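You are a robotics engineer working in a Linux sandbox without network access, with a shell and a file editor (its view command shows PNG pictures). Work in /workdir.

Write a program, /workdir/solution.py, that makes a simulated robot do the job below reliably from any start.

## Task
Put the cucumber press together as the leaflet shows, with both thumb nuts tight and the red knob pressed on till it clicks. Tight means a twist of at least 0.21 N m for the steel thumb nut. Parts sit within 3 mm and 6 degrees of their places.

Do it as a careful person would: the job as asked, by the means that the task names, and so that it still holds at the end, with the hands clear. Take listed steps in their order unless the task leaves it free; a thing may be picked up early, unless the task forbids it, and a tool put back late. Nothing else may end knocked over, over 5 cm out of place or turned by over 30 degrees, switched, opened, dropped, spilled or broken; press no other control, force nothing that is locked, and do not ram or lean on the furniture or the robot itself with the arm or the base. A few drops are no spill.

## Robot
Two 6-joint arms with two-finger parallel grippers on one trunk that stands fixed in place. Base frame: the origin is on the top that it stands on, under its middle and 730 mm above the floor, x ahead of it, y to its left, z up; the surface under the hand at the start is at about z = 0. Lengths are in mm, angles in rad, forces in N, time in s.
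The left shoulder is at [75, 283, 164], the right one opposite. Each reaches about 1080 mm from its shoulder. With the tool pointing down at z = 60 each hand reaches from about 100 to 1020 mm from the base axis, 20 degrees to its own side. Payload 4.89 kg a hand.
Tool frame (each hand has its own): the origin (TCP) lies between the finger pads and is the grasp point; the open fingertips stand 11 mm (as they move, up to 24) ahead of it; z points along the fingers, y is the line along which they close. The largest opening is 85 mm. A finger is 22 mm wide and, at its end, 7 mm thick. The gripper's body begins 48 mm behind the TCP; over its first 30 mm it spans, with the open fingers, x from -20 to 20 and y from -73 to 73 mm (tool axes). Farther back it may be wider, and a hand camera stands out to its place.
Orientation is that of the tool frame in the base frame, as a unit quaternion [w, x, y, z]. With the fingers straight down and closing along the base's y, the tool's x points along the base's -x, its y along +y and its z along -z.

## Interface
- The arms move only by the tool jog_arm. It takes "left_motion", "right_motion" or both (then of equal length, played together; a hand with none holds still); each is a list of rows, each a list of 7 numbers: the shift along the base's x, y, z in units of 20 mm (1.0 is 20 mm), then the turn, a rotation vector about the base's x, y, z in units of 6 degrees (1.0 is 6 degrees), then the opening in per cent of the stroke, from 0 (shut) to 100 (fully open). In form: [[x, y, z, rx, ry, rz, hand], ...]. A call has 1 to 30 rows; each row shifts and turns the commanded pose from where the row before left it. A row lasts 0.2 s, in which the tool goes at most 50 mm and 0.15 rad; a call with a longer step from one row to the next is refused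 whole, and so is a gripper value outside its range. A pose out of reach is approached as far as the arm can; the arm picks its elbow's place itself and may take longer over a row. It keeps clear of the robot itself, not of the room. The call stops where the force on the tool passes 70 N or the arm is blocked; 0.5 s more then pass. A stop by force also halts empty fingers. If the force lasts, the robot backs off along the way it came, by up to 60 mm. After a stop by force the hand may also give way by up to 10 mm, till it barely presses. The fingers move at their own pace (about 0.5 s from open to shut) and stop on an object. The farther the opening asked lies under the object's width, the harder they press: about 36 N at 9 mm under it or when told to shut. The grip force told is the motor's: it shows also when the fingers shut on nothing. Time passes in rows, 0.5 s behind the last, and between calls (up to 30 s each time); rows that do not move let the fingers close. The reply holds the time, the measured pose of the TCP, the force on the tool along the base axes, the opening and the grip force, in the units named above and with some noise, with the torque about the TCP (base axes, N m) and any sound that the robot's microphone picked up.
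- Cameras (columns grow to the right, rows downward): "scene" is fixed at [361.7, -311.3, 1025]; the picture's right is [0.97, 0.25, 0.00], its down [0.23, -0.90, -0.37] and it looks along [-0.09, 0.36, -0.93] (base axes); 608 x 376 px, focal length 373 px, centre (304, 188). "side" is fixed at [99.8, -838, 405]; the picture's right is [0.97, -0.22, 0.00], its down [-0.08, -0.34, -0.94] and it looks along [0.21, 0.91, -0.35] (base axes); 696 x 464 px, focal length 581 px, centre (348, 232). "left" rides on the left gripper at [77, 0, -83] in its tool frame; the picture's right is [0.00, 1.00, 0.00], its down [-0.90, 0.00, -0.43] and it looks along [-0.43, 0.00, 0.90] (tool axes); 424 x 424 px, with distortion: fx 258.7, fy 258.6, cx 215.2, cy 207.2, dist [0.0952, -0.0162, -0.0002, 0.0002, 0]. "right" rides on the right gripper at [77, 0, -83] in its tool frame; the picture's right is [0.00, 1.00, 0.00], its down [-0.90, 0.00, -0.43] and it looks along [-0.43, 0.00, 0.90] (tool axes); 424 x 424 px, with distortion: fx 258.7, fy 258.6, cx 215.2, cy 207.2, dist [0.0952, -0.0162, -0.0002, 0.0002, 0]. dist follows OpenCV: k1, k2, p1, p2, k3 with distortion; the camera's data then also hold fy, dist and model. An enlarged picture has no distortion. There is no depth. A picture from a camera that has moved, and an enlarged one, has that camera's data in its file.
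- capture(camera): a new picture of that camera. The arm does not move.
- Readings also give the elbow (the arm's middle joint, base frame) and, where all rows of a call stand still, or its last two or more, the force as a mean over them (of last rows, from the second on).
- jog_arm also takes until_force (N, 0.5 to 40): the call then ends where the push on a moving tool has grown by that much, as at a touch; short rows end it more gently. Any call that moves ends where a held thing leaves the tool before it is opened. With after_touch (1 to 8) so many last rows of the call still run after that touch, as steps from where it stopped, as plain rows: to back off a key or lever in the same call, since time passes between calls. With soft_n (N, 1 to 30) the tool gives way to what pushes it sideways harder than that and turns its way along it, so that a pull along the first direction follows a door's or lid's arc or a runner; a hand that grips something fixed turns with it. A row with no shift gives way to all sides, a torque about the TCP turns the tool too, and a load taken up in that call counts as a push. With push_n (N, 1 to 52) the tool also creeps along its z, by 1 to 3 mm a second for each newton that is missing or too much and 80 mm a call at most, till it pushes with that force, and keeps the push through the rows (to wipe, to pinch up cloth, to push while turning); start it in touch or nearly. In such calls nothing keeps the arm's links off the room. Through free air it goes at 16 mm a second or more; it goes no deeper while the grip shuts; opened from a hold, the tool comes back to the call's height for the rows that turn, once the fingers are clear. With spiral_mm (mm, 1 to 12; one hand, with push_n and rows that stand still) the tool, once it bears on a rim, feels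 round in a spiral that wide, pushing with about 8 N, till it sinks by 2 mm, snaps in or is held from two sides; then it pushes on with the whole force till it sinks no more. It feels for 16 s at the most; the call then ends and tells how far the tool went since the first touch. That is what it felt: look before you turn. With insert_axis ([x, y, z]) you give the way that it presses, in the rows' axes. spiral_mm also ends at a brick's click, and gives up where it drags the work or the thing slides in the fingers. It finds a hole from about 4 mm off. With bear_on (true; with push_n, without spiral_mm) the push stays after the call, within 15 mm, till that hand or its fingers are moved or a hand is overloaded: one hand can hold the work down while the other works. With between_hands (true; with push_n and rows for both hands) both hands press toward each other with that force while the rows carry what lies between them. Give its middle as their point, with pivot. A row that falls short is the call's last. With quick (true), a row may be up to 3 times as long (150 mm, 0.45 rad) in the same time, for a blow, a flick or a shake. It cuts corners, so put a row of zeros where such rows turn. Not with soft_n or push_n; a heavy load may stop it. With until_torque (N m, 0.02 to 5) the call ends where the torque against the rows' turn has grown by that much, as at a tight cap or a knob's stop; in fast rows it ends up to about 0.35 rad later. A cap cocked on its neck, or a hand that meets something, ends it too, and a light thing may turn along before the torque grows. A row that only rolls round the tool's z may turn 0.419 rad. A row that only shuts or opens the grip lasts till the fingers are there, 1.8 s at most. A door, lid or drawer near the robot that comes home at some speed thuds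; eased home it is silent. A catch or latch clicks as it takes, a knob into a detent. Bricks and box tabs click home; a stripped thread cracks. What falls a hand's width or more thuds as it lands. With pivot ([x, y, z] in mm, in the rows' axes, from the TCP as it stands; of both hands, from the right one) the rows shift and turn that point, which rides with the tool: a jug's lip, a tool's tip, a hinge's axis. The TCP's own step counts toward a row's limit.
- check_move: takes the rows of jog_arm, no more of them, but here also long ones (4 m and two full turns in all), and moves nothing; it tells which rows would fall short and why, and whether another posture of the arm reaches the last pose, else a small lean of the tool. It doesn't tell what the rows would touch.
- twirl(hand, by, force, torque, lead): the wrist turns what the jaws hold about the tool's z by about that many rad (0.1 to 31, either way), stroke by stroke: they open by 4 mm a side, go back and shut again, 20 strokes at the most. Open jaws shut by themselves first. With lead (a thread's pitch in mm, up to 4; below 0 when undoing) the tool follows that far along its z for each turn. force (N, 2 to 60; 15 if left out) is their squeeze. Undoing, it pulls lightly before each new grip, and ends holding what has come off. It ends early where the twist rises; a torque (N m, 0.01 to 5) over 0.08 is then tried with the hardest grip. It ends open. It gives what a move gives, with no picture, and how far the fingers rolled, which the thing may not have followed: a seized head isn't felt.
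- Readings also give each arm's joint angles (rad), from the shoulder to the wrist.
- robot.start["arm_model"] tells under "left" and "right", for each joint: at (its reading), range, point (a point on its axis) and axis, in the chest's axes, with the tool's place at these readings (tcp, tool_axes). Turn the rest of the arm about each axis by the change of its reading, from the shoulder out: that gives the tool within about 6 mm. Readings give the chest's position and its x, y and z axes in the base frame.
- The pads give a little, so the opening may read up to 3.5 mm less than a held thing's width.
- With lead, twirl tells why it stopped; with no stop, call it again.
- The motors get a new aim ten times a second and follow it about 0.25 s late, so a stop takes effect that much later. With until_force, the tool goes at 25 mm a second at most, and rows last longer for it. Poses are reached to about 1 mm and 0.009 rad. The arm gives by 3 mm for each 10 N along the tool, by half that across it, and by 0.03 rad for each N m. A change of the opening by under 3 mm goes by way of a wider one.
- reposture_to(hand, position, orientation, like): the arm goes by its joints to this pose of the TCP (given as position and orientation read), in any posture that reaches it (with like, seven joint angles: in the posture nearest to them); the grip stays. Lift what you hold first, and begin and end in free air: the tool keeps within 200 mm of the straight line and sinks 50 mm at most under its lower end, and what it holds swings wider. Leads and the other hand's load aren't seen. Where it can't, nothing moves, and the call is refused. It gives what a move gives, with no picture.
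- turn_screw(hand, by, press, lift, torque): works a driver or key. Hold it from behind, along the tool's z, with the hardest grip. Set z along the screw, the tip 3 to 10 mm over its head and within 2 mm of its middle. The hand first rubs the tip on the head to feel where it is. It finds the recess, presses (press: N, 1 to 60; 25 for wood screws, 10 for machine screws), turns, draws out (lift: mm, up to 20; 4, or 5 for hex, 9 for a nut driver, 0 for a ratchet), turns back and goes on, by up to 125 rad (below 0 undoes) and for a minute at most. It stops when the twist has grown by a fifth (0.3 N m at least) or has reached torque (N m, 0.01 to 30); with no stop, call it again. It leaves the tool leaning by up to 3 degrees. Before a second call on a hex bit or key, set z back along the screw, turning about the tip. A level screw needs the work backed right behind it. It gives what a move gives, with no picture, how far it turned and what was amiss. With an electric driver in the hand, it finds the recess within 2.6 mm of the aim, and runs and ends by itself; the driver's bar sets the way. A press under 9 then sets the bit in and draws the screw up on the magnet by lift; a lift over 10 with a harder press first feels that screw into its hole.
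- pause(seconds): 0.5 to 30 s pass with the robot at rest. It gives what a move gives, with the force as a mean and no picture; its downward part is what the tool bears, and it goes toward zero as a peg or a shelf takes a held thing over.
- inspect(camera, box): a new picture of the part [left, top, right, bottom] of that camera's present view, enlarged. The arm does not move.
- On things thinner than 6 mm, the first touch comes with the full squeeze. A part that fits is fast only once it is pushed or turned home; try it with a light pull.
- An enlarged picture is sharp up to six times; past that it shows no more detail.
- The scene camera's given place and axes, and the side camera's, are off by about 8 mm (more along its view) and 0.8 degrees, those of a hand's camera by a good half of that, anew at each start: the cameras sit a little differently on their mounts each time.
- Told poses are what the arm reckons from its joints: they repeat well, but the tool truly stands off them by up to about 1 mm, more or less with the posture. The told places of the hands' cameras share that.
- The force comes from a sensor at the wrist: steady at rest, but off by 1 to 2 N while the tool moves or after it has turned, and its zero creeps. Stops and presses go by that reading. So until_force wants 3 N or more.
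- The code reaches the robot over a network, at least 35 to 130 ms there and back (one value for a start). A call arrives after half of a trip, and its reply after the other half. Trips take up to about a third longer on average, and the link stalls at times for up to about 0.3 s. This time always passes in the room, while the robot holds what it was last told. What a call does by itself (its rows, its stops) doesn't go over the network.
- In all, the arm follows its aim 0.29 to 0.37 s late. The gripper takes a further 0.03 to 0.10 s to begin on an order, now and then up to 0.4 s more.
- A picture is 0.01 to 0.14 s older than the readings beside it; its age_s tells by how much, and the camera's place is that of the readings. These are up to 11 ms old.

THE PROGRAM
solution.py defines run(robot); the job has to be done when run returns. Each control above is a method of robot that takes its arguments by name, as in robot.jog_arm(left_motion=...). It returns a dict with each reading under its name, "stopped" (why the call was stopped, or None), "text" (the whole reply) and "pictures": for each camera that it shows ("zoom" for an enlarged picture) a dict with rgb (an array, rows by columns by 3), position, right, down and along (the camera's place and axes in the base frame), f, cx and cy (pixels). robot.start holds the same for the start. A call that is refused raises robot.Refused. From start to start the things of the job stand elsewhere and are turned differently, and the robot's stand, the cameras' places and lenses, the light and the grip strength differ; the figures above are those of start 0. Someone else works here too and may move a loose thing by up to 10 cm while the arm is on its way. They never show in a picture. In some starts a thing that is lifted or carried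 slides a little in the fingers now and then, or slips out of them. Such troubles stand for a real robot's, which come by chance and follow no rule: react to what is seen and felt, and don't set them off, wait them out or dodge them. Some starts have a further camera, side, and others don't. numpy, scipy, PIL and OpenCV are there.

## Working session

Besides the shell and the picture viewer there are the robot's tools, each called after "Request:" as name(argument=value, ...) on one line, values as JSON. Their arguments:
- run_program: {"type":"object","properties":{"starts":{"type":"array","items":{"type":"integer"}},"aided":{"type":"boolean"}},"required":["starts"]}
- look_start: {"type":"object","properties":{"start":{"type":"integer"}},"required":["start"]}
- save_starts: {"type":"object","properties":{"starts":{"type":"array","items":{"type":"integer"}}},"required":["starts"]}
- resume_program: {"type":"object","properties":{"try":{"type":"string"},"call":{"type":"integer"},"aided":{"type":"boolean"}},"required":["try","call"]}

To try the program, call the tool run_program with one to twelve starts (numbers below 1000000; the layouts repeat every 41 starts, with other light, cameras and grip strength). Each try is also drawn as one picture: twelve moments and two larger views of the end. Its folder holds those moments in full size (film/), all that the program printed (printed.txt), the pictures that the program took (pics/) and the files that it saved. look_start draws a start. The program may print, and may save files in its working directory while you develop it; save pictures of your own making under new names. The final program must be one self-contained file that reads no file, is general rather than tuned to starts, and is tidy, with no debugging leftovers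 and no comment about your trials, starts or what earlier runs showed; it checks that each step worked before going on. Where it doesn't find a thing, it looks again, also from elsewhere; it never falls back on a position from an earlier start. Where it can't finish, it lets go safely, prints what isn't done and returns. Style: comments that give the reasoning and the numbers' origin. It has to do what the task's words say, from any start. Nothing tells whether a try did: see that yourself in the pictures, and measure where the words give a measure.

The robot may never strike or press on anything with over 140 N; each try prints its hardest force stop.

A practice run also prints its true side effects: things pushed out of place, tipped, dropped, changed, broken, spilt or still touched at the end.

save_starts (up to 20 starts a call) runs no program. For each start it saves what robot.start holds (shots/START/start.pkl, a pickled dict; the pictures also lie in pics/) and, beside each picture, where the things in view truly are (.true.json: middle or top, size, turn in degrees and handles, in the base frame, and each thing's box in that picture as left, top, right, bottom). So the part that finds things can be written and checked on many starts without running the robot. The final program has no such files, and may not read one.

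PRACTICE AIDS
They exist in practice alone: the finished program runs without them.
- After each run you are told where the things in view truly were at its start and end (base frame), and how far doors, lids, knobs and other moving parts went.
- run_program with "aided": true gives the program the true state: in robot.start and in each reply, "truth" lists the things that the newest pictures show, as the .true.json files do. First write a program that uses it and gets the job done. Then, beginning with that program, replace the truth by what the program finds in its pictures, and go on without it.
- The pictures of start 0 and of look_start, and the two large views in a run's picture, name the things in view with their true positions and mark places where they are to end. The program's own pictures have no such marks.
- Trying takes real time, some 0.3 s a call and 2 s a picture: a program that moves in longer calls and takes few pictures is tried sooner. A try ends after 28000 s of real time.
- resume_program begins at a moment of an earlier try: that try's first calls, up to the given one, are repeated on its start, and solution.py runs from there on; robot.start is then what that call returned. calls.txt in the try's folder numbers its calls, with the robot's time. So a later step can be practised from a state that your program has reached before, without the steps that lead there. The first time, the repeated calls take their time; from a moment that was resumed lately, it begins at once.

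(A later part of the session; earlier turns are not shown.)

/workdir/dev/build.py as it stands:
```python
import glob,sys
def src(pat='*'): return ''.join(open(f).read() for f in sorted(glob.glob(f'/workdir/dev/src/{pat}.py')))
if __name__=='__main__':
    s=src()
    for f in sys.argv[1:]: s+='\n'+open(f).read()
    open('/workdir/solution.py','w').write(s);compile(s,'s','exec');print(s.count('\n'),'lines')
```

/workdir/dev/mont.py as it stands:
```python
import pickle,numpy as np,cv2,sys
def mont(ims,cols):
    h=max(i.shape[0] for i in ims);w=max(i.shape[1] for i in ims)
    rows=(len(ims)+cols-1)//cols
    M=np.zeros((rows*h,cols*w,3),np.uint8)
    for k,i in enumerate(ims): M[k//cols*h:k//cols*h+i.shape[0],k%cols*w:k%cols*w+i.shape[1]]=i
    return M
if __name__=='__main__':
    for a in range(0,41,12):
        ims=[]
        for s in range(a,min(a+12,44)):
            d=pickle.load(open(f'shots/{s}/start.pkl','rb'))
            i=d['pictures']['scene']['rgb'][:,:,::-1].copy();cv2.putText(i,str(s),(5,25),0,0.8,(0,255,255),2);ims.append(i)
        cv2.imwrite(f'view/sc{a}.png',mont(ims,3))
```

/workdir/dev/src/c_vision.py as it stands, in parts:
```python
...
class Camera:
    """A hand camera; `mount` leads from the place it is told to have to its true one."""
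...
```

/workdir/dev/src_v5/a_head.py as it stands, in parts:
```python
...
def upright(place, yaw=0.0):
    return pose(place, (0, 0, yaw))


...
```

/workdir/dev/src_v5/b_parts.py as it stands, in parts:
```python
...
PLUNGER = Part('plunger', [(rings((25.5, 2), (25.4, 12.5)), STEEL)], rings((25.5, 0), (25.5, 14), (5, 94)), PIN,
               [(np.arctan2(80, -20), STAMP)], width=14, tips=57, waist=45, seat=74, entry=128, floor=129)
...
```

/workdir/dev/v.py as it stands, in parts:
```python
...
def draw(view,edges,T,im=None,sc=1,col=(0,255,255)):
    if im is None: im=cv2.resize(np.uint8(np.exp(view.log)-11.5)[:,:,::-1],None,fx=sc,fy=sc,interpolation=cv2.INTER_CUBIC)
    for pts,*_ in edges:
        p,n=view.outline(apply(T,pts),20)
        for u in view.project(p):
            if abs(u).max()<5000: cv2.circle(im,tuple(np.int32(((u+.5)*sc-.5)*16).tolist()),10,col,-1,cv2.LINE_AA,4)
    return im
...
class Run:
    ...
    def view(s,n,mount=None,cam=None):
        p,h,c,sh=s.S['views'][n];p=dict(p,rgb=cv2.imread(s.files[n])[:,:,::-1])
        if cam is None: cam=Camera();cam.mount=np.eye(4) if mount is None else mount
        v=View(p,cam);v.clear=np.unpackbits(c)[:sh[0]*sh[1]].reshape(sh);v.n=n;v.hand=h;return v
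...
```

Request:
run_program(starts=[39,46,49,50,51,52,53,54,56,60,62,64], aided=true)

```text
start 39: the program ran to its end; ended at 775 s after 601 calls; force stops 0; side effects: none; picture: runs/029_start39/film.png
truly, at the start (base frame, mm): press base middle [160.0, -95.0, 76.0], turned 69.0 degrees; juice cup middle [184.0, 147.0, 13.0], turned 13.0 degrees; press shelf middle [367.0, 196.0, 15.0], turned 1.0 degrees; strainer funnel middle [399.0, -40.0, 16.0], turned -5.0 degrees; press barrel middle [376.0, -305.0, 30.0], turned -58.0 degrees; press plunger middle [443.0, -200.0, 47.0], turned -76.0 degrees; press yoke middle [365.0, 279.0, 17.0], turned 1.0 degrees; steel thumb nut middle [376.0, -148.0, 8.0], turned -33.0 degrees; steel thumb nut middle [427.0, -443.0, 8.0], turned 31.0 degrees; palm knob middle [348.0, -467.0, 13.0], turned 153.0 degrees; cucumber press leaflet middle [617.0, -53.0, 133.0], turned -92.0 degrees; cell cap middle [465.0, -565.0, 13.0], turned -90.0 degrees; cell cap middle [390.0, -565.0, 13.0], turned -90.0 degrees; strainer rest middle [365.0, 70.0, 9.0], turned -90.0 degrees; round cell middle [320.0, -565.0, 25.0], turned -90.0 degrees; bar rest middle [366.0, 234.0, 6.0], turned 1.0 degrees
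truly, at the end (base frame, mm): press base middle [159.0, -96.0, 76.0], turned 67.0 degrees; juice cup middle [160.0, -95.0, 25.0], turned -19.0 degrees; press shelf middle [160.0, -96.0, 55.0], turned 67.0 degrees; strainer funnel middle [160.0, -95.0, 58.0], turned -36.0 degrees; press barrel middle [160.0, -95.0, 98.0], turned -91.0 degrees; press plunger middle [160.0, -95.0, 121.0], turned -10.0 degrees; press yoke middle [160.0, -95.0, 134.0], turned 67.0 degrees; steel thumb nut middle [182.0, -40.0, 147.0], turned -130.0 degrees; steel thumb nut middle [136.0, -151.0, 147.0], turned 159.0 degrees; palm knob middle [160.0, -95.0, 170.0], turned -104.0 degrees; strainer rest middle [365.0, 70.0, 9.0], turned -90.0 degrees
END

start 46: the program ran to its end; ended at 916 s after 673 calls; force stops 0; side effects: none; picture: runs/029_start46/film.png
truly, at the start (base frame, mm): press base middle [424.0, 12.0, 76.0], turned 87.0 degrees; juice cup middle [134.0, 70.0, 13.0], turned -132.0 degrees; press shelf middle [243.0, 266.0, 15.0], turned -15.0 degrees; strainer funnel middle [305.0, -41.0, 16.0], turned -104.0 degrees; press barrel middle [359.0, -189.0, 30.0], turned 105.0 degrees; press plunger middle [181.0, -207.0, 47.0], turned -88.0 degrees; press yoke middle [265.0, 346.0, 17.0], turned -15.0 degrees; steel thumb nut middle [250.0, -215.0, 8.0], turned -27.0 degrees; steel thumb nut middle [461.0, -266.0, 8.0], turned -57.0 degrees; palm knob middle [267.0, 58.0, 13.0], turned -170.0 degrees; cucumber press leaflet middle [598.0, 25.0, 133.0], turned -89.0 degrees; second left window handle middle [779.0, -365.0, 647.0], turned to 0.0 degrees (shut 0.0, open 90.0); cell cap middle [465.0, -465.0, 13.0], turned -90.0 degrees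; strainer rest middle [365.0, 170.0, 9.0], turned -90.0 degrees; cell cap middle [390.0, -465.0, 13.0], turned -90.0 degrees
truly, at the end (base frame, mm): press base middle [424.0, 13.0, 76.0], turned 86.0 degrees; juice cup middle [425.0, 13.0, 25.0], turned -168.0 degrees; press shelf middle [424.0, 12.0, 55.0], turned 86.0 degrees; strainer funnel middle [425.0, 12.0, 58.0], turned -103.0 degrees; press barrel middle [425.0, 11.0, 98.0], turned 106.0 degrees; press plunger middle [426.0, 12.0, 121.0], turned -82.0 degrees; press yoke middle [425.0, 12.0, 134.0], turned 86.0 degrees; steel thumb nut middle [420.0, -47.0, 147.0], turned -30.0 degrees; steel thumb nut middle [428.0, 72.0, 147.0], turned -89.0 degrees; palm knob middle [426.0, 12.0, 171.0], turned 86.0 degrees; cucumber press leaflet middle [598.0, 25.0, 133.0], turned -89.0 degrees; strainer rest middle [365.0, 170.0, 9.0], turned -90.0 degrees; bar rest middle [253.0, 302.0, 6.0], turned -15.0 degrees
truly, parts that move: second left window handle turns from 0 (shut) to 90 (open) degrees: 0 at the start, 0 to 0 on the way, 0 at the end; second left window sash turns from 0 (shut) to 80 (open) degrees: 0 at the start, 0 to 0 on the way, 0 at the end
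END

start 49: the program ran to its end; ended at 1025 s after 723 calls; force stops 0; side effects: none; picture: runs/029_start49/film.png
truly, at the start (base frame, mm): press base middle [386.0, -13.0, 76.0], turned -162.0 degrees; juice cup middle [152.0, -6.0, 13.0], turned 46.0 degrees; press shelf middle [341.0, 259.0, 15.0], turned -1.0 degrees; strainer funnel middle [388.0, 462.0, 16.0], turned -120.0 degrees; press barrel middle [106.0, -98.0, 30.0], turned 7.0 degrees; press plunger middle [385.0, -217.0, 47.0], turned 35.0 degrees; press yoke middle [344.0, 342.0, 17.0], turned -1.0 degrees; steel thumb nut middle [480.0, -408.0, 8.0], turned 158.0 degrees; steel thumb nut middle [246.0, -108.0, 8.0], turned -15.0 degrees; palm knob middle [200.0, -193.0, 13.0], turned 49.0 degrees; cucumber press leaflet middle [598.0, -16.0, 133.0], turned -91.0 degrees; strainer rest middle [365.0, 170.0, 9.0], turned -90.0 degrees
truly, at the end (base frame, mm): press base middle [385.0, -14.0, 76.0], turned -162.0 degrees; juice cup middle [385.0, -14.0, 25.0], turned 44.0 degrees; press shelf middle [386.0, -14.0, 55.0], turned 18.0 degrees; strainer funnel middle [386.0, -14.0, 58.0], turned -5.0 degrees; press barrel middle [386.0, -14.0, 98.0], turned -27.0 degrees; press plunger middle [386.0, -14.0, 121.0], turned 52.0 degrees; press yoke middle [385.0, -14.0, 134.0], turned 17.0 degrees; steel thumb nut middle [443.0, 4.0, 147.0], turned 83.0 degrees; steel thumb nut middle [328.0, -32.0, 147.0], turned -23.0 degrees; palm knob middle [386.0, -14.0, 170.0], turned 86.0 degrees; cucumber press leaflet middle [598.0, -16.0, 133.0], turned -91.0 degrees; strainer rest middle [365.0, 170.0, 9.0], turned -90.0 degrees; bar rest middle [343.0, 297.0, 6.0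], turned -1.0 degrees
[179] Setback: the strainer has to be stood up and gripped anew.
[259] Setback: the barrel has been moved.
END

start 50: the program ran to its end; ended at 1079 s after 798 calls; force stops 0; side effects: none; picture: runs/029_start50/film.png
truly, at the start (base frame, mm): press base middle [212.0, 31.0, 76.0], turned -178.0 degrees; juice cup middle [377.0, -55.0, 13.0], turned 1.0 degrees; press shelf middle [191.0, 245.0, 15.0], turned -29.0 degrees; strainer funnel middle [450.0, 39.0, 16.0], turned -97.0 degrees; press barrel middle [461.0, -245.0, 30.0], turned -148.0 degrees; press plunger middle [243.0, -117.0, 47.0], turned 64.0 degrees; press yoke middle [230.0, 318.0, 17.0], turned -29.0 degrees; steel thumb nut middle [267.0, -271.0, 8.0], turned -132.0 degrees; steel thumb nut middle [125.0, -299.0, 8.0], turned 147.0 degrees; palm knob middle [432.0, -150.0, 13.0], turned 54.0 degrees; cucumber press leaflet middle [616.0, 25.0, 133.0], turned -91.0 degrees; strainer rest middle [365.0, 170.0, 9.0], turned -90.0 degrees; cell cap middle [465.0, -465.0, 13.0], turned -90.0 degrees
truly, at the end (base frame, mm): press base middle [211.0, 30.0, 76.0], turned -179.0 degrees; juice cup middle [211.0, 30.0, 25.0], turned -18.0 degrees; press shelf middle [211.0, 30.0, 55.0], turned 1.0 degrees; strainer funnel middle [211.0, 30.0, 58.0], turned -58.0 degrees; press barrel middle [211.0, 30.0, 98.0], turned 163.0 degrees; press plunger middle [211.0, 30.0, 121.0], turned -36.0 degrees; press yoke middle [211.0, 31.0, 134.0], turned -179.0 degrees; steel thumb nut middle [151.0, 29.0, 147.0], turned -131.0 degrees; steel thumb nut middle [271.0, 31.0, 147.0], turned 159.0 degrees; palm knob middle [212.0, 30.0, 171.0], turned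 -55.0 degrees; strainer rest middle [365.0, 170.0, 9.0], turned -90.0 degrees; bar rest middle [209.0, 279.0, 6.0], turned -29.0 degrees; cucumber press leaflet middle [616.0, 25.0, 133.0], turned -91.0 degrees
[206] Setback: the barrel slipped out of the hand.
[553] Setback: the thumb nut has to be stood up and gripped anew.
[604] Setback: the thumb nut slipped out of the hand.
END

start 51: the program ran to its end; ended at 953 s after 663 calls; force stops 0; side effects: none; picture: runs/029_start51/film.png
truly, at the start (base frame, mm): press base middle [210.0, 45.0, 76.0], turned 167.0 degrees; juice cup middle [373.0, 108.0, 13.0], turned 115.0 degrees; press shelf middle [257.0, 327.0, 15.0], turned -22.0 degrees; strainer funnel middle [272.0, -122.0, 16.0], turned -157.0 degrees; press barrel middle [73.0, -159.0, 30.0], turned -162.0 degrees; press plunger middle [443.0, -308.0, 47.0], turned -151.0 degrees; press yoke middle [288.0, 404.0, 17.0], turned -22.0 degrees; steel thumb nut middle [380.0, -89.0, 8.0], turned -91.0 degrees; steel thumb nut middle [276.0, -211.0, 8.0], turned 96.0 degrees; palm knob middle [157.0, -238.0, 13.0], turned -144.0 degrees; cucumber press leaflet middle [544.0, -19.0, 133.0], turned -90.0 degrees; strainer rest middle [315.0, 220.0, 9.0], turned -90.0 degrees
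truly, at the end (base frame, mm): press base middle [209.0, 44.0, 76.0], turned 167.0 degrees; juice cup middle [209.0, 43.0, 25.0], turned 143.0 degrees; press shelf middle [208.0, 44.0, 55.0], turned -13.0 degrees; strainer funnel middle [208.0, 44.0, 58.0], turned -84.0 degrees; press barrel middle [208.0, 44.0, 98.0], turned -79.0 degrees; press plunger middle [208.0, 44.0, 121.0], turned 168.0 degrees; press yoke middle [209.0, 44.0, 134.0], turned -12.0 degrees; steel thumb nut middle [150.0, 57.0, 147.0], turned -128.0 degrees; steel thumb nut middle [267.0, 31.0, 147.0], turned 59.0 degrees; palm knob middle [208.0, 44.0, 170.0], turned -122.0 degrees; strainer rest middle [315.0, 220.0, 9.0], turned -90.0 degrees; cucumber press leaflet middle [544.0, -19.0, 133.0], turned -90.0 degrees; bar rest middle [271.0, 362.0, 6.0], turned -22.0 degrees
truly, parts that move: second left window handle turns from 0 (shut) to 90 (open) degrees: 0 at the start, 0 to 0 on the way, 0 at the end; second left window sash turns from 0 (shut) to 80 (open) degrees: 0 at the start, 0 to 0 on the way, 0 at the end
[449] Setback: the thumb nut has to be set down for the other hand.
END

start 52: the program ran to its end; ended at 1071 s after 746 calls; force stops 0; side effects: none; picture: runs/029_start52/film.png
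truly, at the start (base frame, mm): press base middle [190.0, -58.0, 76.0], turned -136.0 degrees; juice cup middle [443.0, -20.0, 13.0], turned 161.0 degrees; press shelf middle [229.0, 185.0, 15.0], turned 22.0 degrees; strainer funnel middle [402.0, -135.0, 16.0], turned -162.0 degrees; press barrel middle [457.0, -432.0, 30.0], turned -66.0 degrees; press plunger middle [353.0, -37.0, 47.0], turned 129.0 degrees; press yoke middle [198.0, 262.0, 17.0], turned 22.0 degrees; steel thumb nut middle [387.0, -368.0, 8.0], turned -88.0 degrees; steel thumb nut middle [265.0, -415.0, 8.0], turned -162.0 degrees; palm knob middle [267.0, -265.0, 13.0], turned 113.0 degrees; cucumber press leaflet middle [614.0, -100.0, 133.0], turned -90.0 degrees; strainer rest middle [365.0, 70.0, 9.0], turned -90.0 degrees; cell cap middle [465.0, -565.0, 13.0], turned -90.0 degrees; cell cap middle [390.0, -565.0, 13.0], turned -90.0 degrees; gear cover middle [380.0, -655.0, 17.0], turned -180.0 degrees; cover rest middle [380.0, -655.0, 6.0], turned 0.0 degrees
truly, at the end (base frame, mm): press base middle [189.0, -59.0, 76.0], turned -137.0 degrees; juice cup middle [189.0, -58.0, 25.0], turned -154.0 degrees; press shelf middle [188.0, -59.0, 55.0], turned -138.0 degrees; strainer funnel middle [188.0, -59.0, 58.0], turned -108.0 degrees; press barrel middle [188.0, -59.0, 98.0], turned 1.0 degrees; press plunger middle [188.0, -59.0, 121.0], turned 77.0 degrees; press yoke middle [189.0, -59.0, 134.0], turned 43.0 degrees; steel thumb nut middle [233.0, -18.0, 147.0], turned 126.0 degrees; steel thumb nut middle [145.0, -100.0, 147.0], turned 38.0 degrees; palm knob middle [188.0, -59.0, 170.0], turned 76.0 degrees; strainer rest middle [365.0, 70.0, 9.0], turned -90.0 degrees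; bar rest middle [215.0, 220.0, 6.0], turned 22.0 degrees
truly, parts that move: second left window handle turns from 0 (shut) to 90 (open) degrees: 0 at the start, 0 to 0 on the way, 0 at the end; window handle turns from 0 (shut) to 90 (open) degrees: 0 at the start, 0 to 0 on the way, 0 at the end
[426] Setback: the thumb nut does not go home.
END

start 53: the program ran to its end; ended at 1942 s after 1431 calls; force stops 0; side effects: none; picture: runs/029_start53/film.png
truly, at the start (base frame, mm): press base middle [347.0, 3.0, 76.0], turned 8.0 degrees; juice cup middle [210.0, 299.0, 13.0], turned 37.0 degrees; press shelf middle [318.0, 437.0, 15.0], turned -4.0 degrees; strainer funnel middle [394.0, 211.0, 16.0], turned 3.0 degrees; press barrel middle [89.0, -167.0, 30.0], turned 117.0 degrees; press plunger middle [-2.0, 135.0, 47.0], turned 13.0 degrees; press yoke middle [324.0, 520.0, 17.0], turned -4.0 degrees; steel thumb nut middle [140.0, -56.0, 8.0], turned -178.0 degrees; steel thumb nut middle [304.0, -105.0, 8.0], turned -74.0 degrees; palm knob middle [314.0, 247.0, 13.0], turned -135.0 degrees; cucumber press leaflet middle [572.0, 143.0, 133.0], turned -91.0 degrees; cell cap middle [415.0, -315.0, 13.0], turned -90.0 degrees; bar rest middle [321.0, 475.0, 6.0], turned -4.0 degrees; cell cap middle [340.0, -315.0, 13.0], turned -90.0 degrees; strainer rest middle [315.0, 320.0, 9.0], turned -90.0 degrees
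truly, at the end (base frame, mm): press base middle [347.0, 3.0, 76.0], turned 8.0 degrees; juice cup middle [347.0, 3.0, 25.0], turned 25.0 degrees; press shelf middle [347.0, 3.0, 55.0], turned 8.0 degrees; strainer funnel middle [347.0, 3.0, 58.0], turned 21.0 degrees; press barrel middle [346.0, 3.0, 98.0], turned -140.0 degrees; press plunger middle [-2.0, 135.0, 47.0], turned 13.0 degrees; press yoke middle [324.0, 518.0, 17.0], turned -3.0 degrees; steel thumb nut middle [140.0, -56.0, 8.0], turned -178.0 degrees; steel thumb nut middle [304.0, -105.0, 8.0], turned -74.0 degrees; palm knob middle [314.0, 247.0, 13.0], turned -135.0 degrees; cucumber press leaflet middle [572.0, 143.0, 133.0], turned -91.0 degrees; strainer rest middle [315.0, 320.0, 9.0], turned -90.0 degrees
[345] Setback: the plunger was not found within reach.
[470] Setback: the plunger was not found within reach.
[582] Setback: the plunger was not found within reach.
[696] Setback: the plunger was not found within reach.
[856] Setback: the plunger was not found within reach.
[968] Setback: the plunger was not found within reach.
[1076] Setback: the plunger was not found within reach.
[1205] Setback: the plunger was not found within reach.
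[1309] Setback: the plunger was not found within reach.
[1431] Setback: the plunger was not found within reach.
[1431] Not done: plunger, yoke, thumb nut, thumb nut, knob
END

start 54: the program ran to its end; ended at 884 s after 657 calls; force stops 0; side effects: none; picture: runs/029_start54/film.png
truly, at the start (base frame, mm): press base middle [160.0, -58.0, 76.0], turned -140.0 degrees; juice cup middle [340.0, -36.0, 13.0], turned -26.0 degrees; press shelf middle [338.0, 182.0, 15.0], turned 13.0 degrees; strainer funnel middle [403.0, 64.0, 16.0], turned 99.0 degrees; press barrel middle [400.0, -329.0, 30.0], turned -59.0 degrees; press plunger middle [297.0, -201.0, 47.0], turned -2.0 degrees; press yoke middle [320.0, 263.0, 17.0], turned 13.0 degrees; steel thumb nut middle [242.0, -261.0, 8.0], turned -168.0 degrees; steel thumb nut middle [166.0, -197.0, 8.0], turned 171.0 degrees; palm knob middle [238.0, -391.0, 13.0], turned 161.0 degrees; cucumber press leaflet middle [566.0, -52.0, 133.0], turned -89.0 degrees; strainer rest middle [315.0, 70.0, 9.0], turned -90.0 degrees; bar rest middle [330.0, 219.0, 6.0], turned 13.0 degrees; cell cap middle [415.0, -565.0, 13.0], turned -90.0 degrees
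truly, at the end (base frame, mm): press base middle [159.0, -58.0, 76.0], turned -141.0 degrees; juice cup middle [159.0, -57.0, 25.0], turned -32.0 degrees; press shelf middle [160.0, -58.0, 55.0], turned 39.0 degrees; strainer funnel middle [160.0, -58.0, 58.0], turned 144.0 degrees; press barrel middle [160.0, -59.0, 98.0], turned -69.0 degrees; press plunger middle [160.0, -58.0, 121.0], turned 31.0 degrees; press yoke middle [160.0, -58.0, 134.0], turned 40.0 degrees; steel thumb nut middle [113.0, -96.0, 147.0], turned 166.0 degrees; steel thumb nut middle [206.0, -20.0, 147.0], turned 76.0 degrees; palm knob middle [160.0, -58.0, 170.0], turned 15.0 degrees; strainer rest middle [315.0, 70.0, 9.0], turned -90.0 degrees; bar rest middle [330.0, 218.0, 6.0], turned 13.0 degrees
truly, parts that move: second left window sash turns from 0 (shut) to 80 (open) degrees: 0 at the start, 0 to 0 on the way, 0 at the end
END

start 56: the program ran to its end; ended at 841 s after 609 calls; force stops 0; side effects: none; picture: runs/029_start56/film.png
truly, at the start (base frame, mm): press base middle [184.0, -184.0, 76.0], turned -173.0 degrees; juice cup middle [239.0, 124.0, 13.0], turned -104.0 degrees; press shelf middle [384.0, 293.0, 15.0], turned 10.0 degrees; strainer funnel middle [153.0, -5.0, 16.0], turned 16.0 degrees; press barrel middle [440.0, -172.0, 30.0], turned -120.0 degrees; press plunger middle [297.0, 25.0, 47.0], turned 97.0 degrees; press yoke middle [370.0, 374.0, 17.0], turned 10.0 degrees; steel thumb nut middle [199.0, -361.0, 8.0], turned -56.0 degrees; steel thumb nut middle [333.0, -255.0, 8.0], turned 168.0 degrees; palm knob middle [329.0, -176.0, 13.0], turned -174.0 degrees; cucumber press leaflet middle [614.0, 0.0, 133.0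], turned -90.0 degrees; cell cap middle [465.0, -465.0, 13.0], turned -90.0 degrees; strainer rest middle [365.0, 170.0, 9.0], turned -90.0 degrees; cell cap middle [390.0, -465.0, 13.0], turned -90.0 degrees; bar rest middle [378.0, 330.0, 6.0], turned 10.0 degrees
truly, at the end (base frame, mm): press base middle [184.0, -184.0, 76.0], turned -173.0 degrees; juice cup middle [184.0, -183.0, 25.0], turned -126.0 degrees; press shelf middle [184.0, -183.0, 55.0], turned -173.0 degrees; strainer funnel middle [185.0, -183.0, 58.0], turned 34.0 degrees; press barrel middle [185.0, -182.0, 98.0], turned 177.0 degrees; press plunger middle [185.0, -183.0, 121.0], turned 35.0 degrees; press yoke middle [184.0, -183.0, 134.0], turned 7.0 degrees; steel thumb nut middle [124.0, -191.0, 147.0], turned -169.0 degrees; steel thumb nut middle [243.0, -177.0, 147.0], turned -45.0 degrees; palm knob middle [185.0, -183.0, 170.0], turned 98.0 degrees; round cell middle [255.0, -465.0, 25.0], turned -90.0 degrees
END

start 60: the program ran to its end; ended at 940 s after 703 calls; force stops 0; side effects: none; picture: runs/029_start60/film.png
truly, at the start (base frame, mm): press base middle [174.0, -73.0, 76.0], turned -15.0 degrees; juice cup middle [213.0, 80.0, 13.0], turned -43.0 degrees; press shelf middle [295.0, 188.0, 15.0], turned 7.0 degrees; strainer funnel middle [296.0, -266.0, 16.0], turned -159.0 degrees; press barrel middle [166.0, -246.0, 30.0], turned 131.0 degrees; press plunger middle [357.0, -373.0, 47.0], turned 141.0 degrees; press yoke middle [285.0, 270.0, 17.0], turned 7.0 degrees; steel thumb nut middle [214.0, -412.0, 8.0], turned -6.0 degrees; steel thumb nut middle [263.0, -502.0, 8.0], turned 99.0 degrees; palm knob middle [337.0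, -158.0, 13.0], turned 62.0 degrees; cucumber press leaflet middle [554.0, -112.0, 133.0], turned -89.0 degrees; cell cap middle [415.0, -565.0, 13.0], turned -90.0 degrees; cell cap middle [340.0, -565.0, 13.0], turned -90.0 degrees; round cell middle [270.0, -565.0, 25.0], turned -90.0 degrees; second left window handle middle [729.0, -464.0, 647.0], turned to 0.0 degrees (shut 0.0, open 90.0); gear cover middle [330.0, -655.0, 17.0], turned -180.0 degrees
truly, at the end (base frame, mm): press base middle [173.0, -74.0, 76.0], turned -16.0 degrees; juice cup middle [174.0, -75.0, 25.0], turned -78.0 degrees; press shelf middle [173.0, -74.0, 55.0], turned -16.0 degrees; strainer funnel middle [173.0, -74.0, 58.0], turned -120.0 degrees; press barrel middle [172.0, -75.0, 98.0], turned 135.0 degrees; press plunger middle [173.0, -74.0, 121.0], turned 105.0 degrees; press yoke middle [174.0, -74.0, 134.0], turned -16.0 degrees; steel thumb nut middle [116.0, -58.0, 147.0], turned -142.0 degrees; steel thumb nut middle [231.0, -91.0, 147.0], turned -164.0 degrees; palm knob middle [173.0, -74.0, 171.0], turned -79.0 degrees; strainer rest middle [315.0, 70.0, 9.0], turned -90.0 degrees; cucumber press leaflet middle [554.0, -112.0, 133.0], turned -89.0 degrees; bar rest middle [290.0, 225.0, 6.0], turned 7.0 degrees
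truly, parts that move: second left window handle turns from 0 (shut) to 90 (open) degrees: 0 at the start, 0 to 0 on the way, 0 at the end
[382] Setback: the thumb nut has been moved.
END

start 62: the program ran to its end; ended at 828 s after 634 calls; force stops 0; side effects: none; picture: runs/029_start62/film.png
truly, at the start (base frame, mm): press base middle [295.0, -123.0, 76.0], turned -95.0 degrees; juice cup middle [451.0, 54.0, 13.0], turned 101.0 degrees; press shelf middle [349.0, 203.0, 15.0], turned 18.0 degrees; strainer funnel middle [430.0, -64.0, 16.0], turned 153.0 degrees; press barrel middle [257.0, -339.0, 30.0], turned 170.0 degrees; press plunger middle [467.0, -166.0, 47.0], turned 88.0 degrees; press yoke middle [324.0, 282.0, 17.0], turned 18.0 degrees; steel thumb nut middle [367.0, -319.0, 8.0], turned -86.0 degrees; steel thumb nut middle [227.0, -454.0, 8.0], turned -102.0 degrees; palm knob middle [152.0, -74.0, 13.0], turned -143.0 degrees; cucumber press leaflet middle [614.0, -100.0, 133.0], turned -90.0 degrees; cell cap middle [465.0, -565.0, 13.0], turned -90.0 degrees; cell cap middle [390.0, -565.0, 13.0], turned -90.0 degrees; strainer rest middle [365.0, 70.0, 9.0], turned -90.0 degrees; round cell middle [320.0, -565.0, 25.0], turned -90.0 degrees; second left window handle middle [779.0, -465.0, 647.0], turned to 0.0 degrees (shut 0.0, open 90.0)
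truly, at the end (base frame, mm): press base middle [295.0, -124.0, 76.0], turned -96.0 degrees; juice cup middle [295.0, -124.0, 25.0], turned 115.0 degrees; press shelf middle [295.0, -124.0, 55.0], turned 84.0 degrees; strainer funnel middle [296.0, -124.0, 58.0], turned 150.0 degrees; press barrel middle [295.0, -124.0, 98.0], turned -96.0 degrees; press plunger middle [295.0, -124.0, 121.0], turned -172.0 degrees; press yoke middle [295.0, -124.0, 134.0], turned 84.0 degrees; steel thumb nut middle [301.0, -64.0, 147.0], turned 161.0 degrees; steel thumb nut middle [288.0, -183.0, 147.0], turned 139.0 degrees; palm knob middle [295.0, -124.0, 171.0], turned 96.0 degrees; strainer rest middle [365.0, 70.0, 9.0], turned -90.0 degrees; cucumber press leaflet middle [614.0, -100.0, 133.0], turned -90.0 degrees
truly, parts that move: second left window handle turns from 0 (shut) to 90 (open) degrees: 0 at the start, 0 to 0 on the way, 0 at the end; window handle turns from 0 (shut) to 90 (open) degrees: 0 at the start, 0 to 0 on the way, 0 at the end
[163] Setback: the strainer has been moved.
END

start 64: the program ran to its end; ended at 985 s after 706 calls; force stops 0; side effects: none; picture: runs/029_start64/film.png
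truly, at the start (base frame, mm): press base middle [138.0, -109.0, 76.0], turned 92.0 degrees; juice cup middle [98.0, 64.0, 13.0], turned 179.0 degrees; press shelf middle [255.0, 166.0, 15.0], turned -14.0 degrees; strainer funnel middle [269.0, 11.0, 18.0], turned -74.0 degrees; press barrel middle [292.0, -300.0, 30.0], turned -178.0 degrees; press plunger middle [263.0, -114.0, 47.0], turned -140.0 degrees; press yoke middle [276.0, 246.0, 17.0], turned -14.0 degrees; steel thumb nut middle [390.0, -198.0, 8.0], turned 101.0 degrees; steel thumb nut middle [352.0, -149.0, 8.0], turned -1.0 degrees; palm knob middle [230.0, -381.0, 13.0], turned 79.0 degrees; cucumber press leaflet middle [536.0, -65.0, 133.0], turned -89.0 degrees; cell cap middle [415.0, -565.0, 13.0], turned -90.0 degrees; cell cap middle [340.0, -565.0, 13.0], turned -90.0 degrees; round cell middle [270.0, -565.0, 25.0], turned -90.0 degrees; strainer rest middle [269.0, 11.0, 9.0], turned -74.0 degrees; bar rest middle [265.0, 203.0, 6.0], turned -14.0 degrees
truly, at the end (base frame, mm): press base middle [137.0, -109.0, 76.0], turned 91.0 degrees; juice cup middle [137.0, -108.0, 25.0], turned 120.0 degrees; press shelf middle [137.0, -108.0, 55.0], turned -89.0 degrees; strainer funnel middle [137.0, -108.0, 58.0], turned -113.0 degrees; press barrel middle [137.0, -108.0, 98.0], turned 133.0 degrees; press plunger middle [137.0, -109.0, 121.0], turned 96.0 degrees; press yoke middle [137.0, -109.0, 134.0], turned -89.0 degrees; steel thumb nut middle [136.0, -49.0, 147.0], turned 136.0 degrees; steel thumb nut middle [138.0, -169.0, 147.0], turned -59.0 degrees; palm knob middle [137.0, -109.0, 170.0], turned -133.0 degrees; strainer rest middle [269.0, 11.0, 9.0], turned -73.0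 degrees; bar rest middle [265.0, 202.0, 6.0], turned -14.0 degrees; cucumber press leaflet middle [536.0, -65.0, 133.0], turned -89.0 degrees
[86] Setback: the juice cup has been moved.
[288] Setback: the plunger slipped out of the hand.
END
```

```bash
cd /workdir; grep -E "SEARCH plunger" runs/029_start53/log.txt | cut -c1-170 | sed -n '1p;6,12p'; grep "RECOG plunger" runs/029_start53/log.txt | cut -c1-150 | head -5; ls -d runs/*_start12; grep -h "SEARCH plunger" runs/02[01]_start12/log.txt | head -2 | cut -c1-150; dev/L 029_start52 320 426 170 | grep -E "FIT (sight|gauge|grab)|GRASP|TOUCH" | head -9; cd dev; python3 - <<'E'
from v import *
R=Run('029_start53');cam=Camera();ims=[]
for n in sorted(R.S['views'])[:6]:
    v=R.view(n,cam=cam);t=upright((-2,135,0));im=draw(v,PLUNGER.edges,t,sc=1);ims.append(cv2.resize(im,(300,300)))
cv2.imwrite('/tmp/m.png',np.hstack(ims))
E
```

```text
   SEARCH plunger [11, 12, 15, 16, 19, 20] [array([-14., 131.,   0.]), array([390., 220.,   0.]), array([267., 535.,   0.]), array([ 426., -310.,    0.])] 0.5s
   SEARCH plunger [11, 12, 15, 16, 19, 20] [array([ -1., 134.,   0.]), array([ 420., -315.,    0.]), array([ 231., -502.,    0.]), array([273., 537.,   0.])] 0.6s
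   SEARCH plunger [352, 353, 356, 357, 360, 361] [array([ -1., 134.,   0.]), array([ 420., -313.,    0.]), array([378., 529.,   0.]), array([273., 535.,   0.])] 0.5s
   SEARCH plunger [352, 353, 356, 357, 360, 361] [array([ -1., 134.,   0.]), array([ 420., -313.,    0.]), array([378., 529.,   0.]), array([273., 535.,   0.])] 0.4s
   SEARCH plunger [473, 474, 477, 478, 481, 482] [array([ -1., 134.,   0.]), array([346.,   9.,   0.]), array([ 411., -318.,    0.]), array([404.,  41.,   0.])] 0.5s
   SEARCH plunger [473, 474, 477, 478, 481, 482] [array([ -1., 134.,   0.]), array([346.,   9.,   0.]), array([ 411., -318.,    0.]), array([404.,  41.,   0.])] 0.5s
   SEARCH plunger [585, 586, 589, 590, 593, 594] [array([ -1., 134.,   0.]), array([ 420., -315.,    0.]), array([272., 535.,   0.])] 0.7s
   SEARCH plunger [585, 586, 589, 590, 593, 594] [array([ -1., 134.,   0.]), array([ 420., -315.,    0.]), array([272., 535.,   0.])] 0.3s
   RECOG plunger [289, 286] [ -1. 134.]  tilt 0 q0.88 [ -1.9 135.   46.9] TRUE press plunger [-2.0, 135.0, 47.0] tilt 0
   RECOG plunger [328, 325] [ -2. 135.] NONE TRUE press plunger [-2.0, 135.0, 47.0] tilt 0
   RECOG plunger [336, 333] [ 420. -315.] NONE TRUE cell cap [415.0, -315.0, 13.0] tilt 0
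   RECOG plunger [345, 342] [ 231. -502.] NONE TRUE gear cover [330.0, -405.0, 17.0] tilt 0
   RECOG plunger [377, 373] [ -1. 134.]  tilt 0 q0.87 [ -1.7 134.8  46.8] TRUE press plunger [-2.0, 135.0, 47.0] tilt 0
runs/011_start12
runs/021_start12
   SEARCH plunger [130, 131, 134, 135, 138, 139] [array([ -1., 136.,   0.]), array([-77.,  33.,   0.]), array([   2., -256.,    0.]), array([ 421., -3
   SEARCH plunger [298, 299, 302, 303, 306, 307] [array([ 13., 214.,   0.]), array([273., 540.,   0.]), array([364.,  45.,   0.]), array([   1., -255.
 GRASP thumb nut left lean 0.00 roll 2.48
 FIT grab NUT [331] q0.99 [ 264.6 -416.3 0.4] d [-0. -0.1 -0.6] [ 0. 0. -0.] ERR [-0.4 -1.3 0.4] tilt 0/0.1
 FIT sight STUDS [338] q0.94 [190.1 -58.6 0. ] d [0.6 0.4 0. ] [0. 0. 0.] ERR [ 0.1 -0.6 0.5] tilt 0/0.0
 FIT gauge NUT [341] q0.98 [ 146.6 -100.3 176.3] d [0. 0.3 2.1] [ 0. -0. -0.] ERR [0.6 0.8 2.3] tilt 1/0.2
344 507s l move<insert<place n8 [146.3,-99.1,179.5] F [0.4,1.0,0.1] M [0.05,0.03,0.0] w 29.9 43.2 5 TOUCH
 FIT gauge NUT [345] q0.98 [146.6 -99.4 154.9] d [0. 0.3 0.6] [ 0. 0. -0.] ERR [0.6 1.6 2.9] tilt 1/0.2
 FIT gauge NUT [347] q0.99 [ 146.4 -100.4 160.3] d [0. 0.2 0.6] [ 0. -0. -0.] ERR [0.4 1.7 3.3] tilt 1/0.2
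350 513s l move<insert<place n8 [146.4,-98.9,179.6] F [0.7,1.2,-0.2] M [0.05,0.0,-0.01] w 29.9 42.9 5 TOUCH
 FIT gauge NUT [351] q0.98 [146.6 -99.2 154.6] d [0. 0.1 0.3] [ 0. 0. -0.] ERR [0.5 0.8 3.6] tilt 1/0.2
```

View /tmp/m.png

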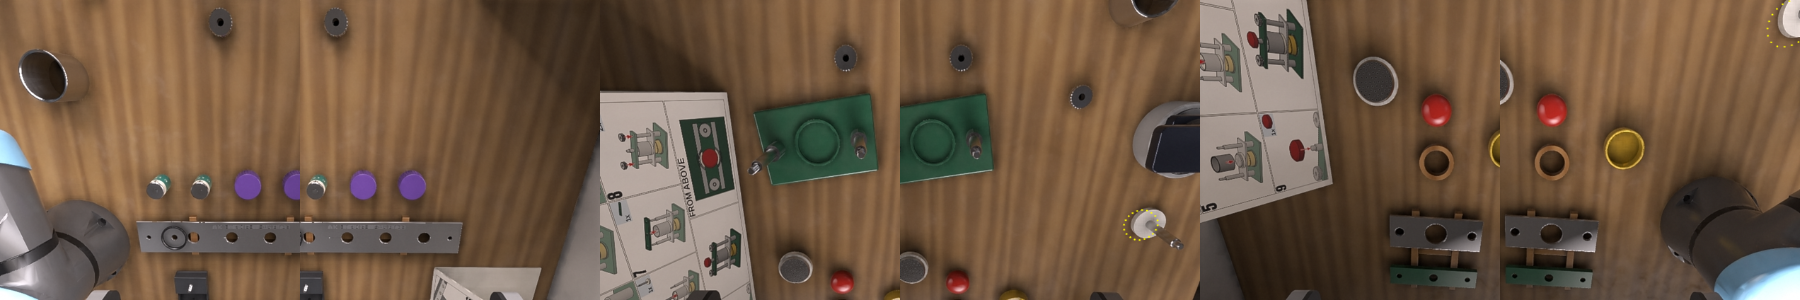

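```bash
cd /workdir && ls && ls dev dev/src && wc -l dev/src/*.py && dev/L 029_start53 285 330 220
```

```text
dev
pics
runs
shots
solution.py
start0
view
dev:
L
build.py
c1.py
d1.py
d2.py
d3.py
d4.py
d5.py
drop.py
hue.py
lay.py
m.py
mont.py
mounts.pkl
n1.py
n2.py
p12.py
p2.py
p3.py
p5.py
peek.py
r1.py
r2.py
r3.py
reg.py
sab.py
show.py
slides.py
src
src_v1
src_v2
src_v3
src_v4
src_v5
sub.py
summ.py
t1.py
t10.py
t2.py
t3.py
t4.py
t5.py
t6.py
t7.py
t8.py
t9.py
tr.py
u.py
v.py
wrap.py
x0.py

dev/src:
a_head.py
b_parts.py
c_vision.py
d_arm.py
e_job.py
   93 dev/src/a_head.py
  130 dev/src/b_parts.py
  285 dev/src/c_vision.py
  238 dev/src/d_arm.py
  626 dev/src/e_job.py
 1372 total
285 358s r travel<look_over<locate n16 [57.4,75.1,295.3] F [0.9,-3.3,-0.6] M [0.44,0.23,0.01] w 85.2 0.1 
288 361s r travel<look_over<locate n8 [-56.3,188.4,295.4] F [0.6,-2.9,-1.0] M [0.38,0.19,-0.02] w 85.2 0.1 
 RECOG plunger [289,286] [ -1. 134.] tilt 0 q0.88 [ -1.9 135. 46.9] TRUE press plunger [-2.0,135.0,47.0] tilt 0
291 check r can_follow<examine<pick right hand would fall short: row 16,17,18 (row 16: the arm would meet the robot's body; short by 22.0 mm and 0.0 rad; no clear posture reaches the last pose from here; it does with the
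292 check r can_follow<examine<pick right hand would fall short: row 16,17,18 (row 16: the arm would meet the robot's body; short by 24.0 mm and 0.0 rad; no clear posture reaches the last pose from here; it does with the
293 check r can_follow<examine<pick right hand would fall short: row 19,20,21 (row 19: the arm would meet the robot's body; short by 25.0 mm and 0.0 rad; no clear posture reaches the last pose from here; it does with the
294 check r can_follow<examine<pick right hand would fall short: row 6,7,8 (row 6: the arm would meet the robot's body; short by 22.0 mm and 0.0 rad; no clear posture reaches the last pose from here; it does with the too
295 check r can_follow<examine<pick right hand would fall short: row 16,17,18 (row 16: the arm would meet the robot's body; short by 24.0 mm and 0.0 rad; no clear posture reaches the last pose from here; it does with the
296 check r can_follow<examine<pick right hand would fall short: row 7,8,9 (row 7: the arm would meet the robot's body; short by 21.0 mm and 0.0 rad; no clear posture reaches the last pose from here; it does with the too
297 check r can_follow<examine<pick right hand would fall short: row 7,8,9 (row 7: the arm would meet the robot's body; short by 24.0 mm and 0.0 rad; no clear posture reaches the last pose from here; it does with the too
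298 check r can_follow<examine<pick right hand would fall short: row 7,8,9 (row 7: the arm would meet the robot's body; short by 21.0 mm and 0.0 rad; no clear posture reaches the last pose from here; it does with the too
299 check r can_follow<examine<pick right hand would fall short: row 9,10,11 (row 9: the arm would meet the robot's body; short by 21.0 mm and 0.0 rad; no clear posture reaches the last pose from here; it does with the t
300 check r can_follow<examine<pick right hand would fall short: row 12,13,14 (row 12: the arm would meet the robot's body; short by 21.0 mm and 0.0 rad; no clear posture reaches the last pose from here; it does with the
301 check r can_follow<examine<pick right hand would fall short: row 7,8,9 (row 7: the arm would meet the robot's body; short by 21.0 mm and 0.0 rad; no clear posture reaches the last pose from here; it does with the too
302 check r can_follow<examine<pick right hand would fall short: row 9,10,11 (row 9: the arm would meet the robot's body; short by 24.0 mm and 0.0 rad; no clear posture reaches the last pose from here; it does with the t
303 check r can_follow<examine<pick right hand would fall short: row 12,13,14 (row 12: the arm would meet the robot's body; short by 24.0 mm and 0.0 rad; no clear posture reaches the last pose from here; it does with the
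304 check r can_follow<examine<pick right hand would fall short: row 14,15,16 (row 14: the arm would meet the robot's body; short by 22.0 mm and 0.0 rad; no clear posture reaches the last pose from here; it does with the
305 check r can_follow<examine<pick right hand would fall short: row 12,13,14 (row 12: the arm would meet the robot's body; short by 21.0 mm and 0.0 rad; no clear posture reaches the last pose from here; it does with the
306 check r can_follow<examine<pick right hand would fall short: row 19,20,21 (row 19: the arm would meet the robot's body; short by 24.0 mm and 0.0 rad; no clear posture reaches the last pose from here; it does with the
307 check r can_follow<examine<pick right hand would fall short: row 12,13,14 (row 12: the arm would meet the robot's body; short by 21.0 mm and 0.0 rad; no clear posture reaches the last pose from here; it does with the
308 check r can_follow<examine<pick right hand would fall short: row 6,7,8 (row 6: the arm would meet the robot's body; short by 21.0 mm and 0.0 rad; no clear posture reaches the last pose from here; it does with the too
309 check r can_follow<examine<pick right hand would fall short: row 14,15,16 (row 14: the arm would meet the robot's body; short by 25.0 mm and 0.0 rad; no clear posture reaches the last pose from here; it does with the
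310 check r can_follow<examine<pick right hand would fall short: row 9,10,11 (row 9: the arm would meet the robot's body; short by 19.0 mm and 0.0 rad; another posture of the arm reaches the last pose)
311 check r can_follow<examine<pick right hand would fall short: row 6,7,8 (row 6: the arm would meet the robot's body; short by 22.0 mm and 0.0 rad; no clear posture reaches the last pose from here; it does with the too
312 check r can_follow<examine<pick right hand would fall short: row 9,10,11 (row 9: the arm would meet the robot's body; short by 19.0 mm and 0.0 rad; another posture of the arm reaches the last pose)
313 check r can_follow<examine<pick right hand would fall short: row 16,17,18 (row 16: the arm would meet the robot's body; short by 22.0 mm and 0.0 rad; no clear posture reaches the last pose from here; it does with the
314 check r can_follow<examine<pick right hand would fall short: row 19,20,21 (row 19: the arm would meet the robot's body; short by 24.0 mm and 0.0 rad; no clear posture reaches the last pose from here; it does with the
315 check r can_follow<examine<pick right hand would fall short: row 19,20,21 (row 19: the arm would meet the robot's body; short by 25.0 mm and 0.0 rad; no clear posture reaches the last pose from here; it does with the
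316 check r can_follow<examine<pick right hand would fall short: row 20,21,22 (row 20: the arm would meet the robot's body; short by 25.0 mm and 0.0 rad; no clear posture reaches the last pose from here; it does with the
317 check r can_follow<examine<pick right hand would fall short: row 24,25,26 (row 24: the arm would meet the robot's body; short by 24.0 mm and 0.0 rad; no clear posture reaches the last pose from here; it does with the
318 check r can_follow<examine<pick right hand would fall short: row 20,21,22 (row 20: the arm would meet the robot's body; short by 28.0 mm and 0.0 rad; no clear posture reaches the last pose from here; it does with the
319 check r can_follow<examine<pick right hand would fall short: row 24,25,26 (row 24: the arm would meet the robot's body; short by 27.0 mm and 0.0 rad; no clear posture reaches the last pose from here; it does with the
320 check r can_follow<examine<pick right hand would fall short: row 26,27,28 (row 26: the arm would meet the robot's body; short by 27.0 mm and 0.0 rad; no clear posture reaches the last pose from here; it does with the
322 378s r travel<park<use<locate n19 [119.3,-130.5,693.6] F [0.7,-0.1,-0.7] M [0.0,0.1,0.0] w 85.2 0.1 
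324 382s l travel<look_over<locate n15 [165.3,4.9,294.5] F [-0.9,-0.4,-1.0] M [0.06,-0.14,-0.01] w 85.2 0.0 
327 385s l travel<look_over<locate n7 [41.0,-17.8,294.6] F [0.3,-0.4,-0.6] M [0.06,0.06,-0.03] w 85.2 0.0 
 RECOG plunger [328,325] [ -2. 135.] NONE TRUE press plunger [-2.0,135.0,47.0] tilt 0
330 392s l travel<park<use<locate n16 [119.9,130.7,693.4] F [0.2,-1.0,-0.7] M [0.14,0.01,-0.01] w 85.2 0.0 
```

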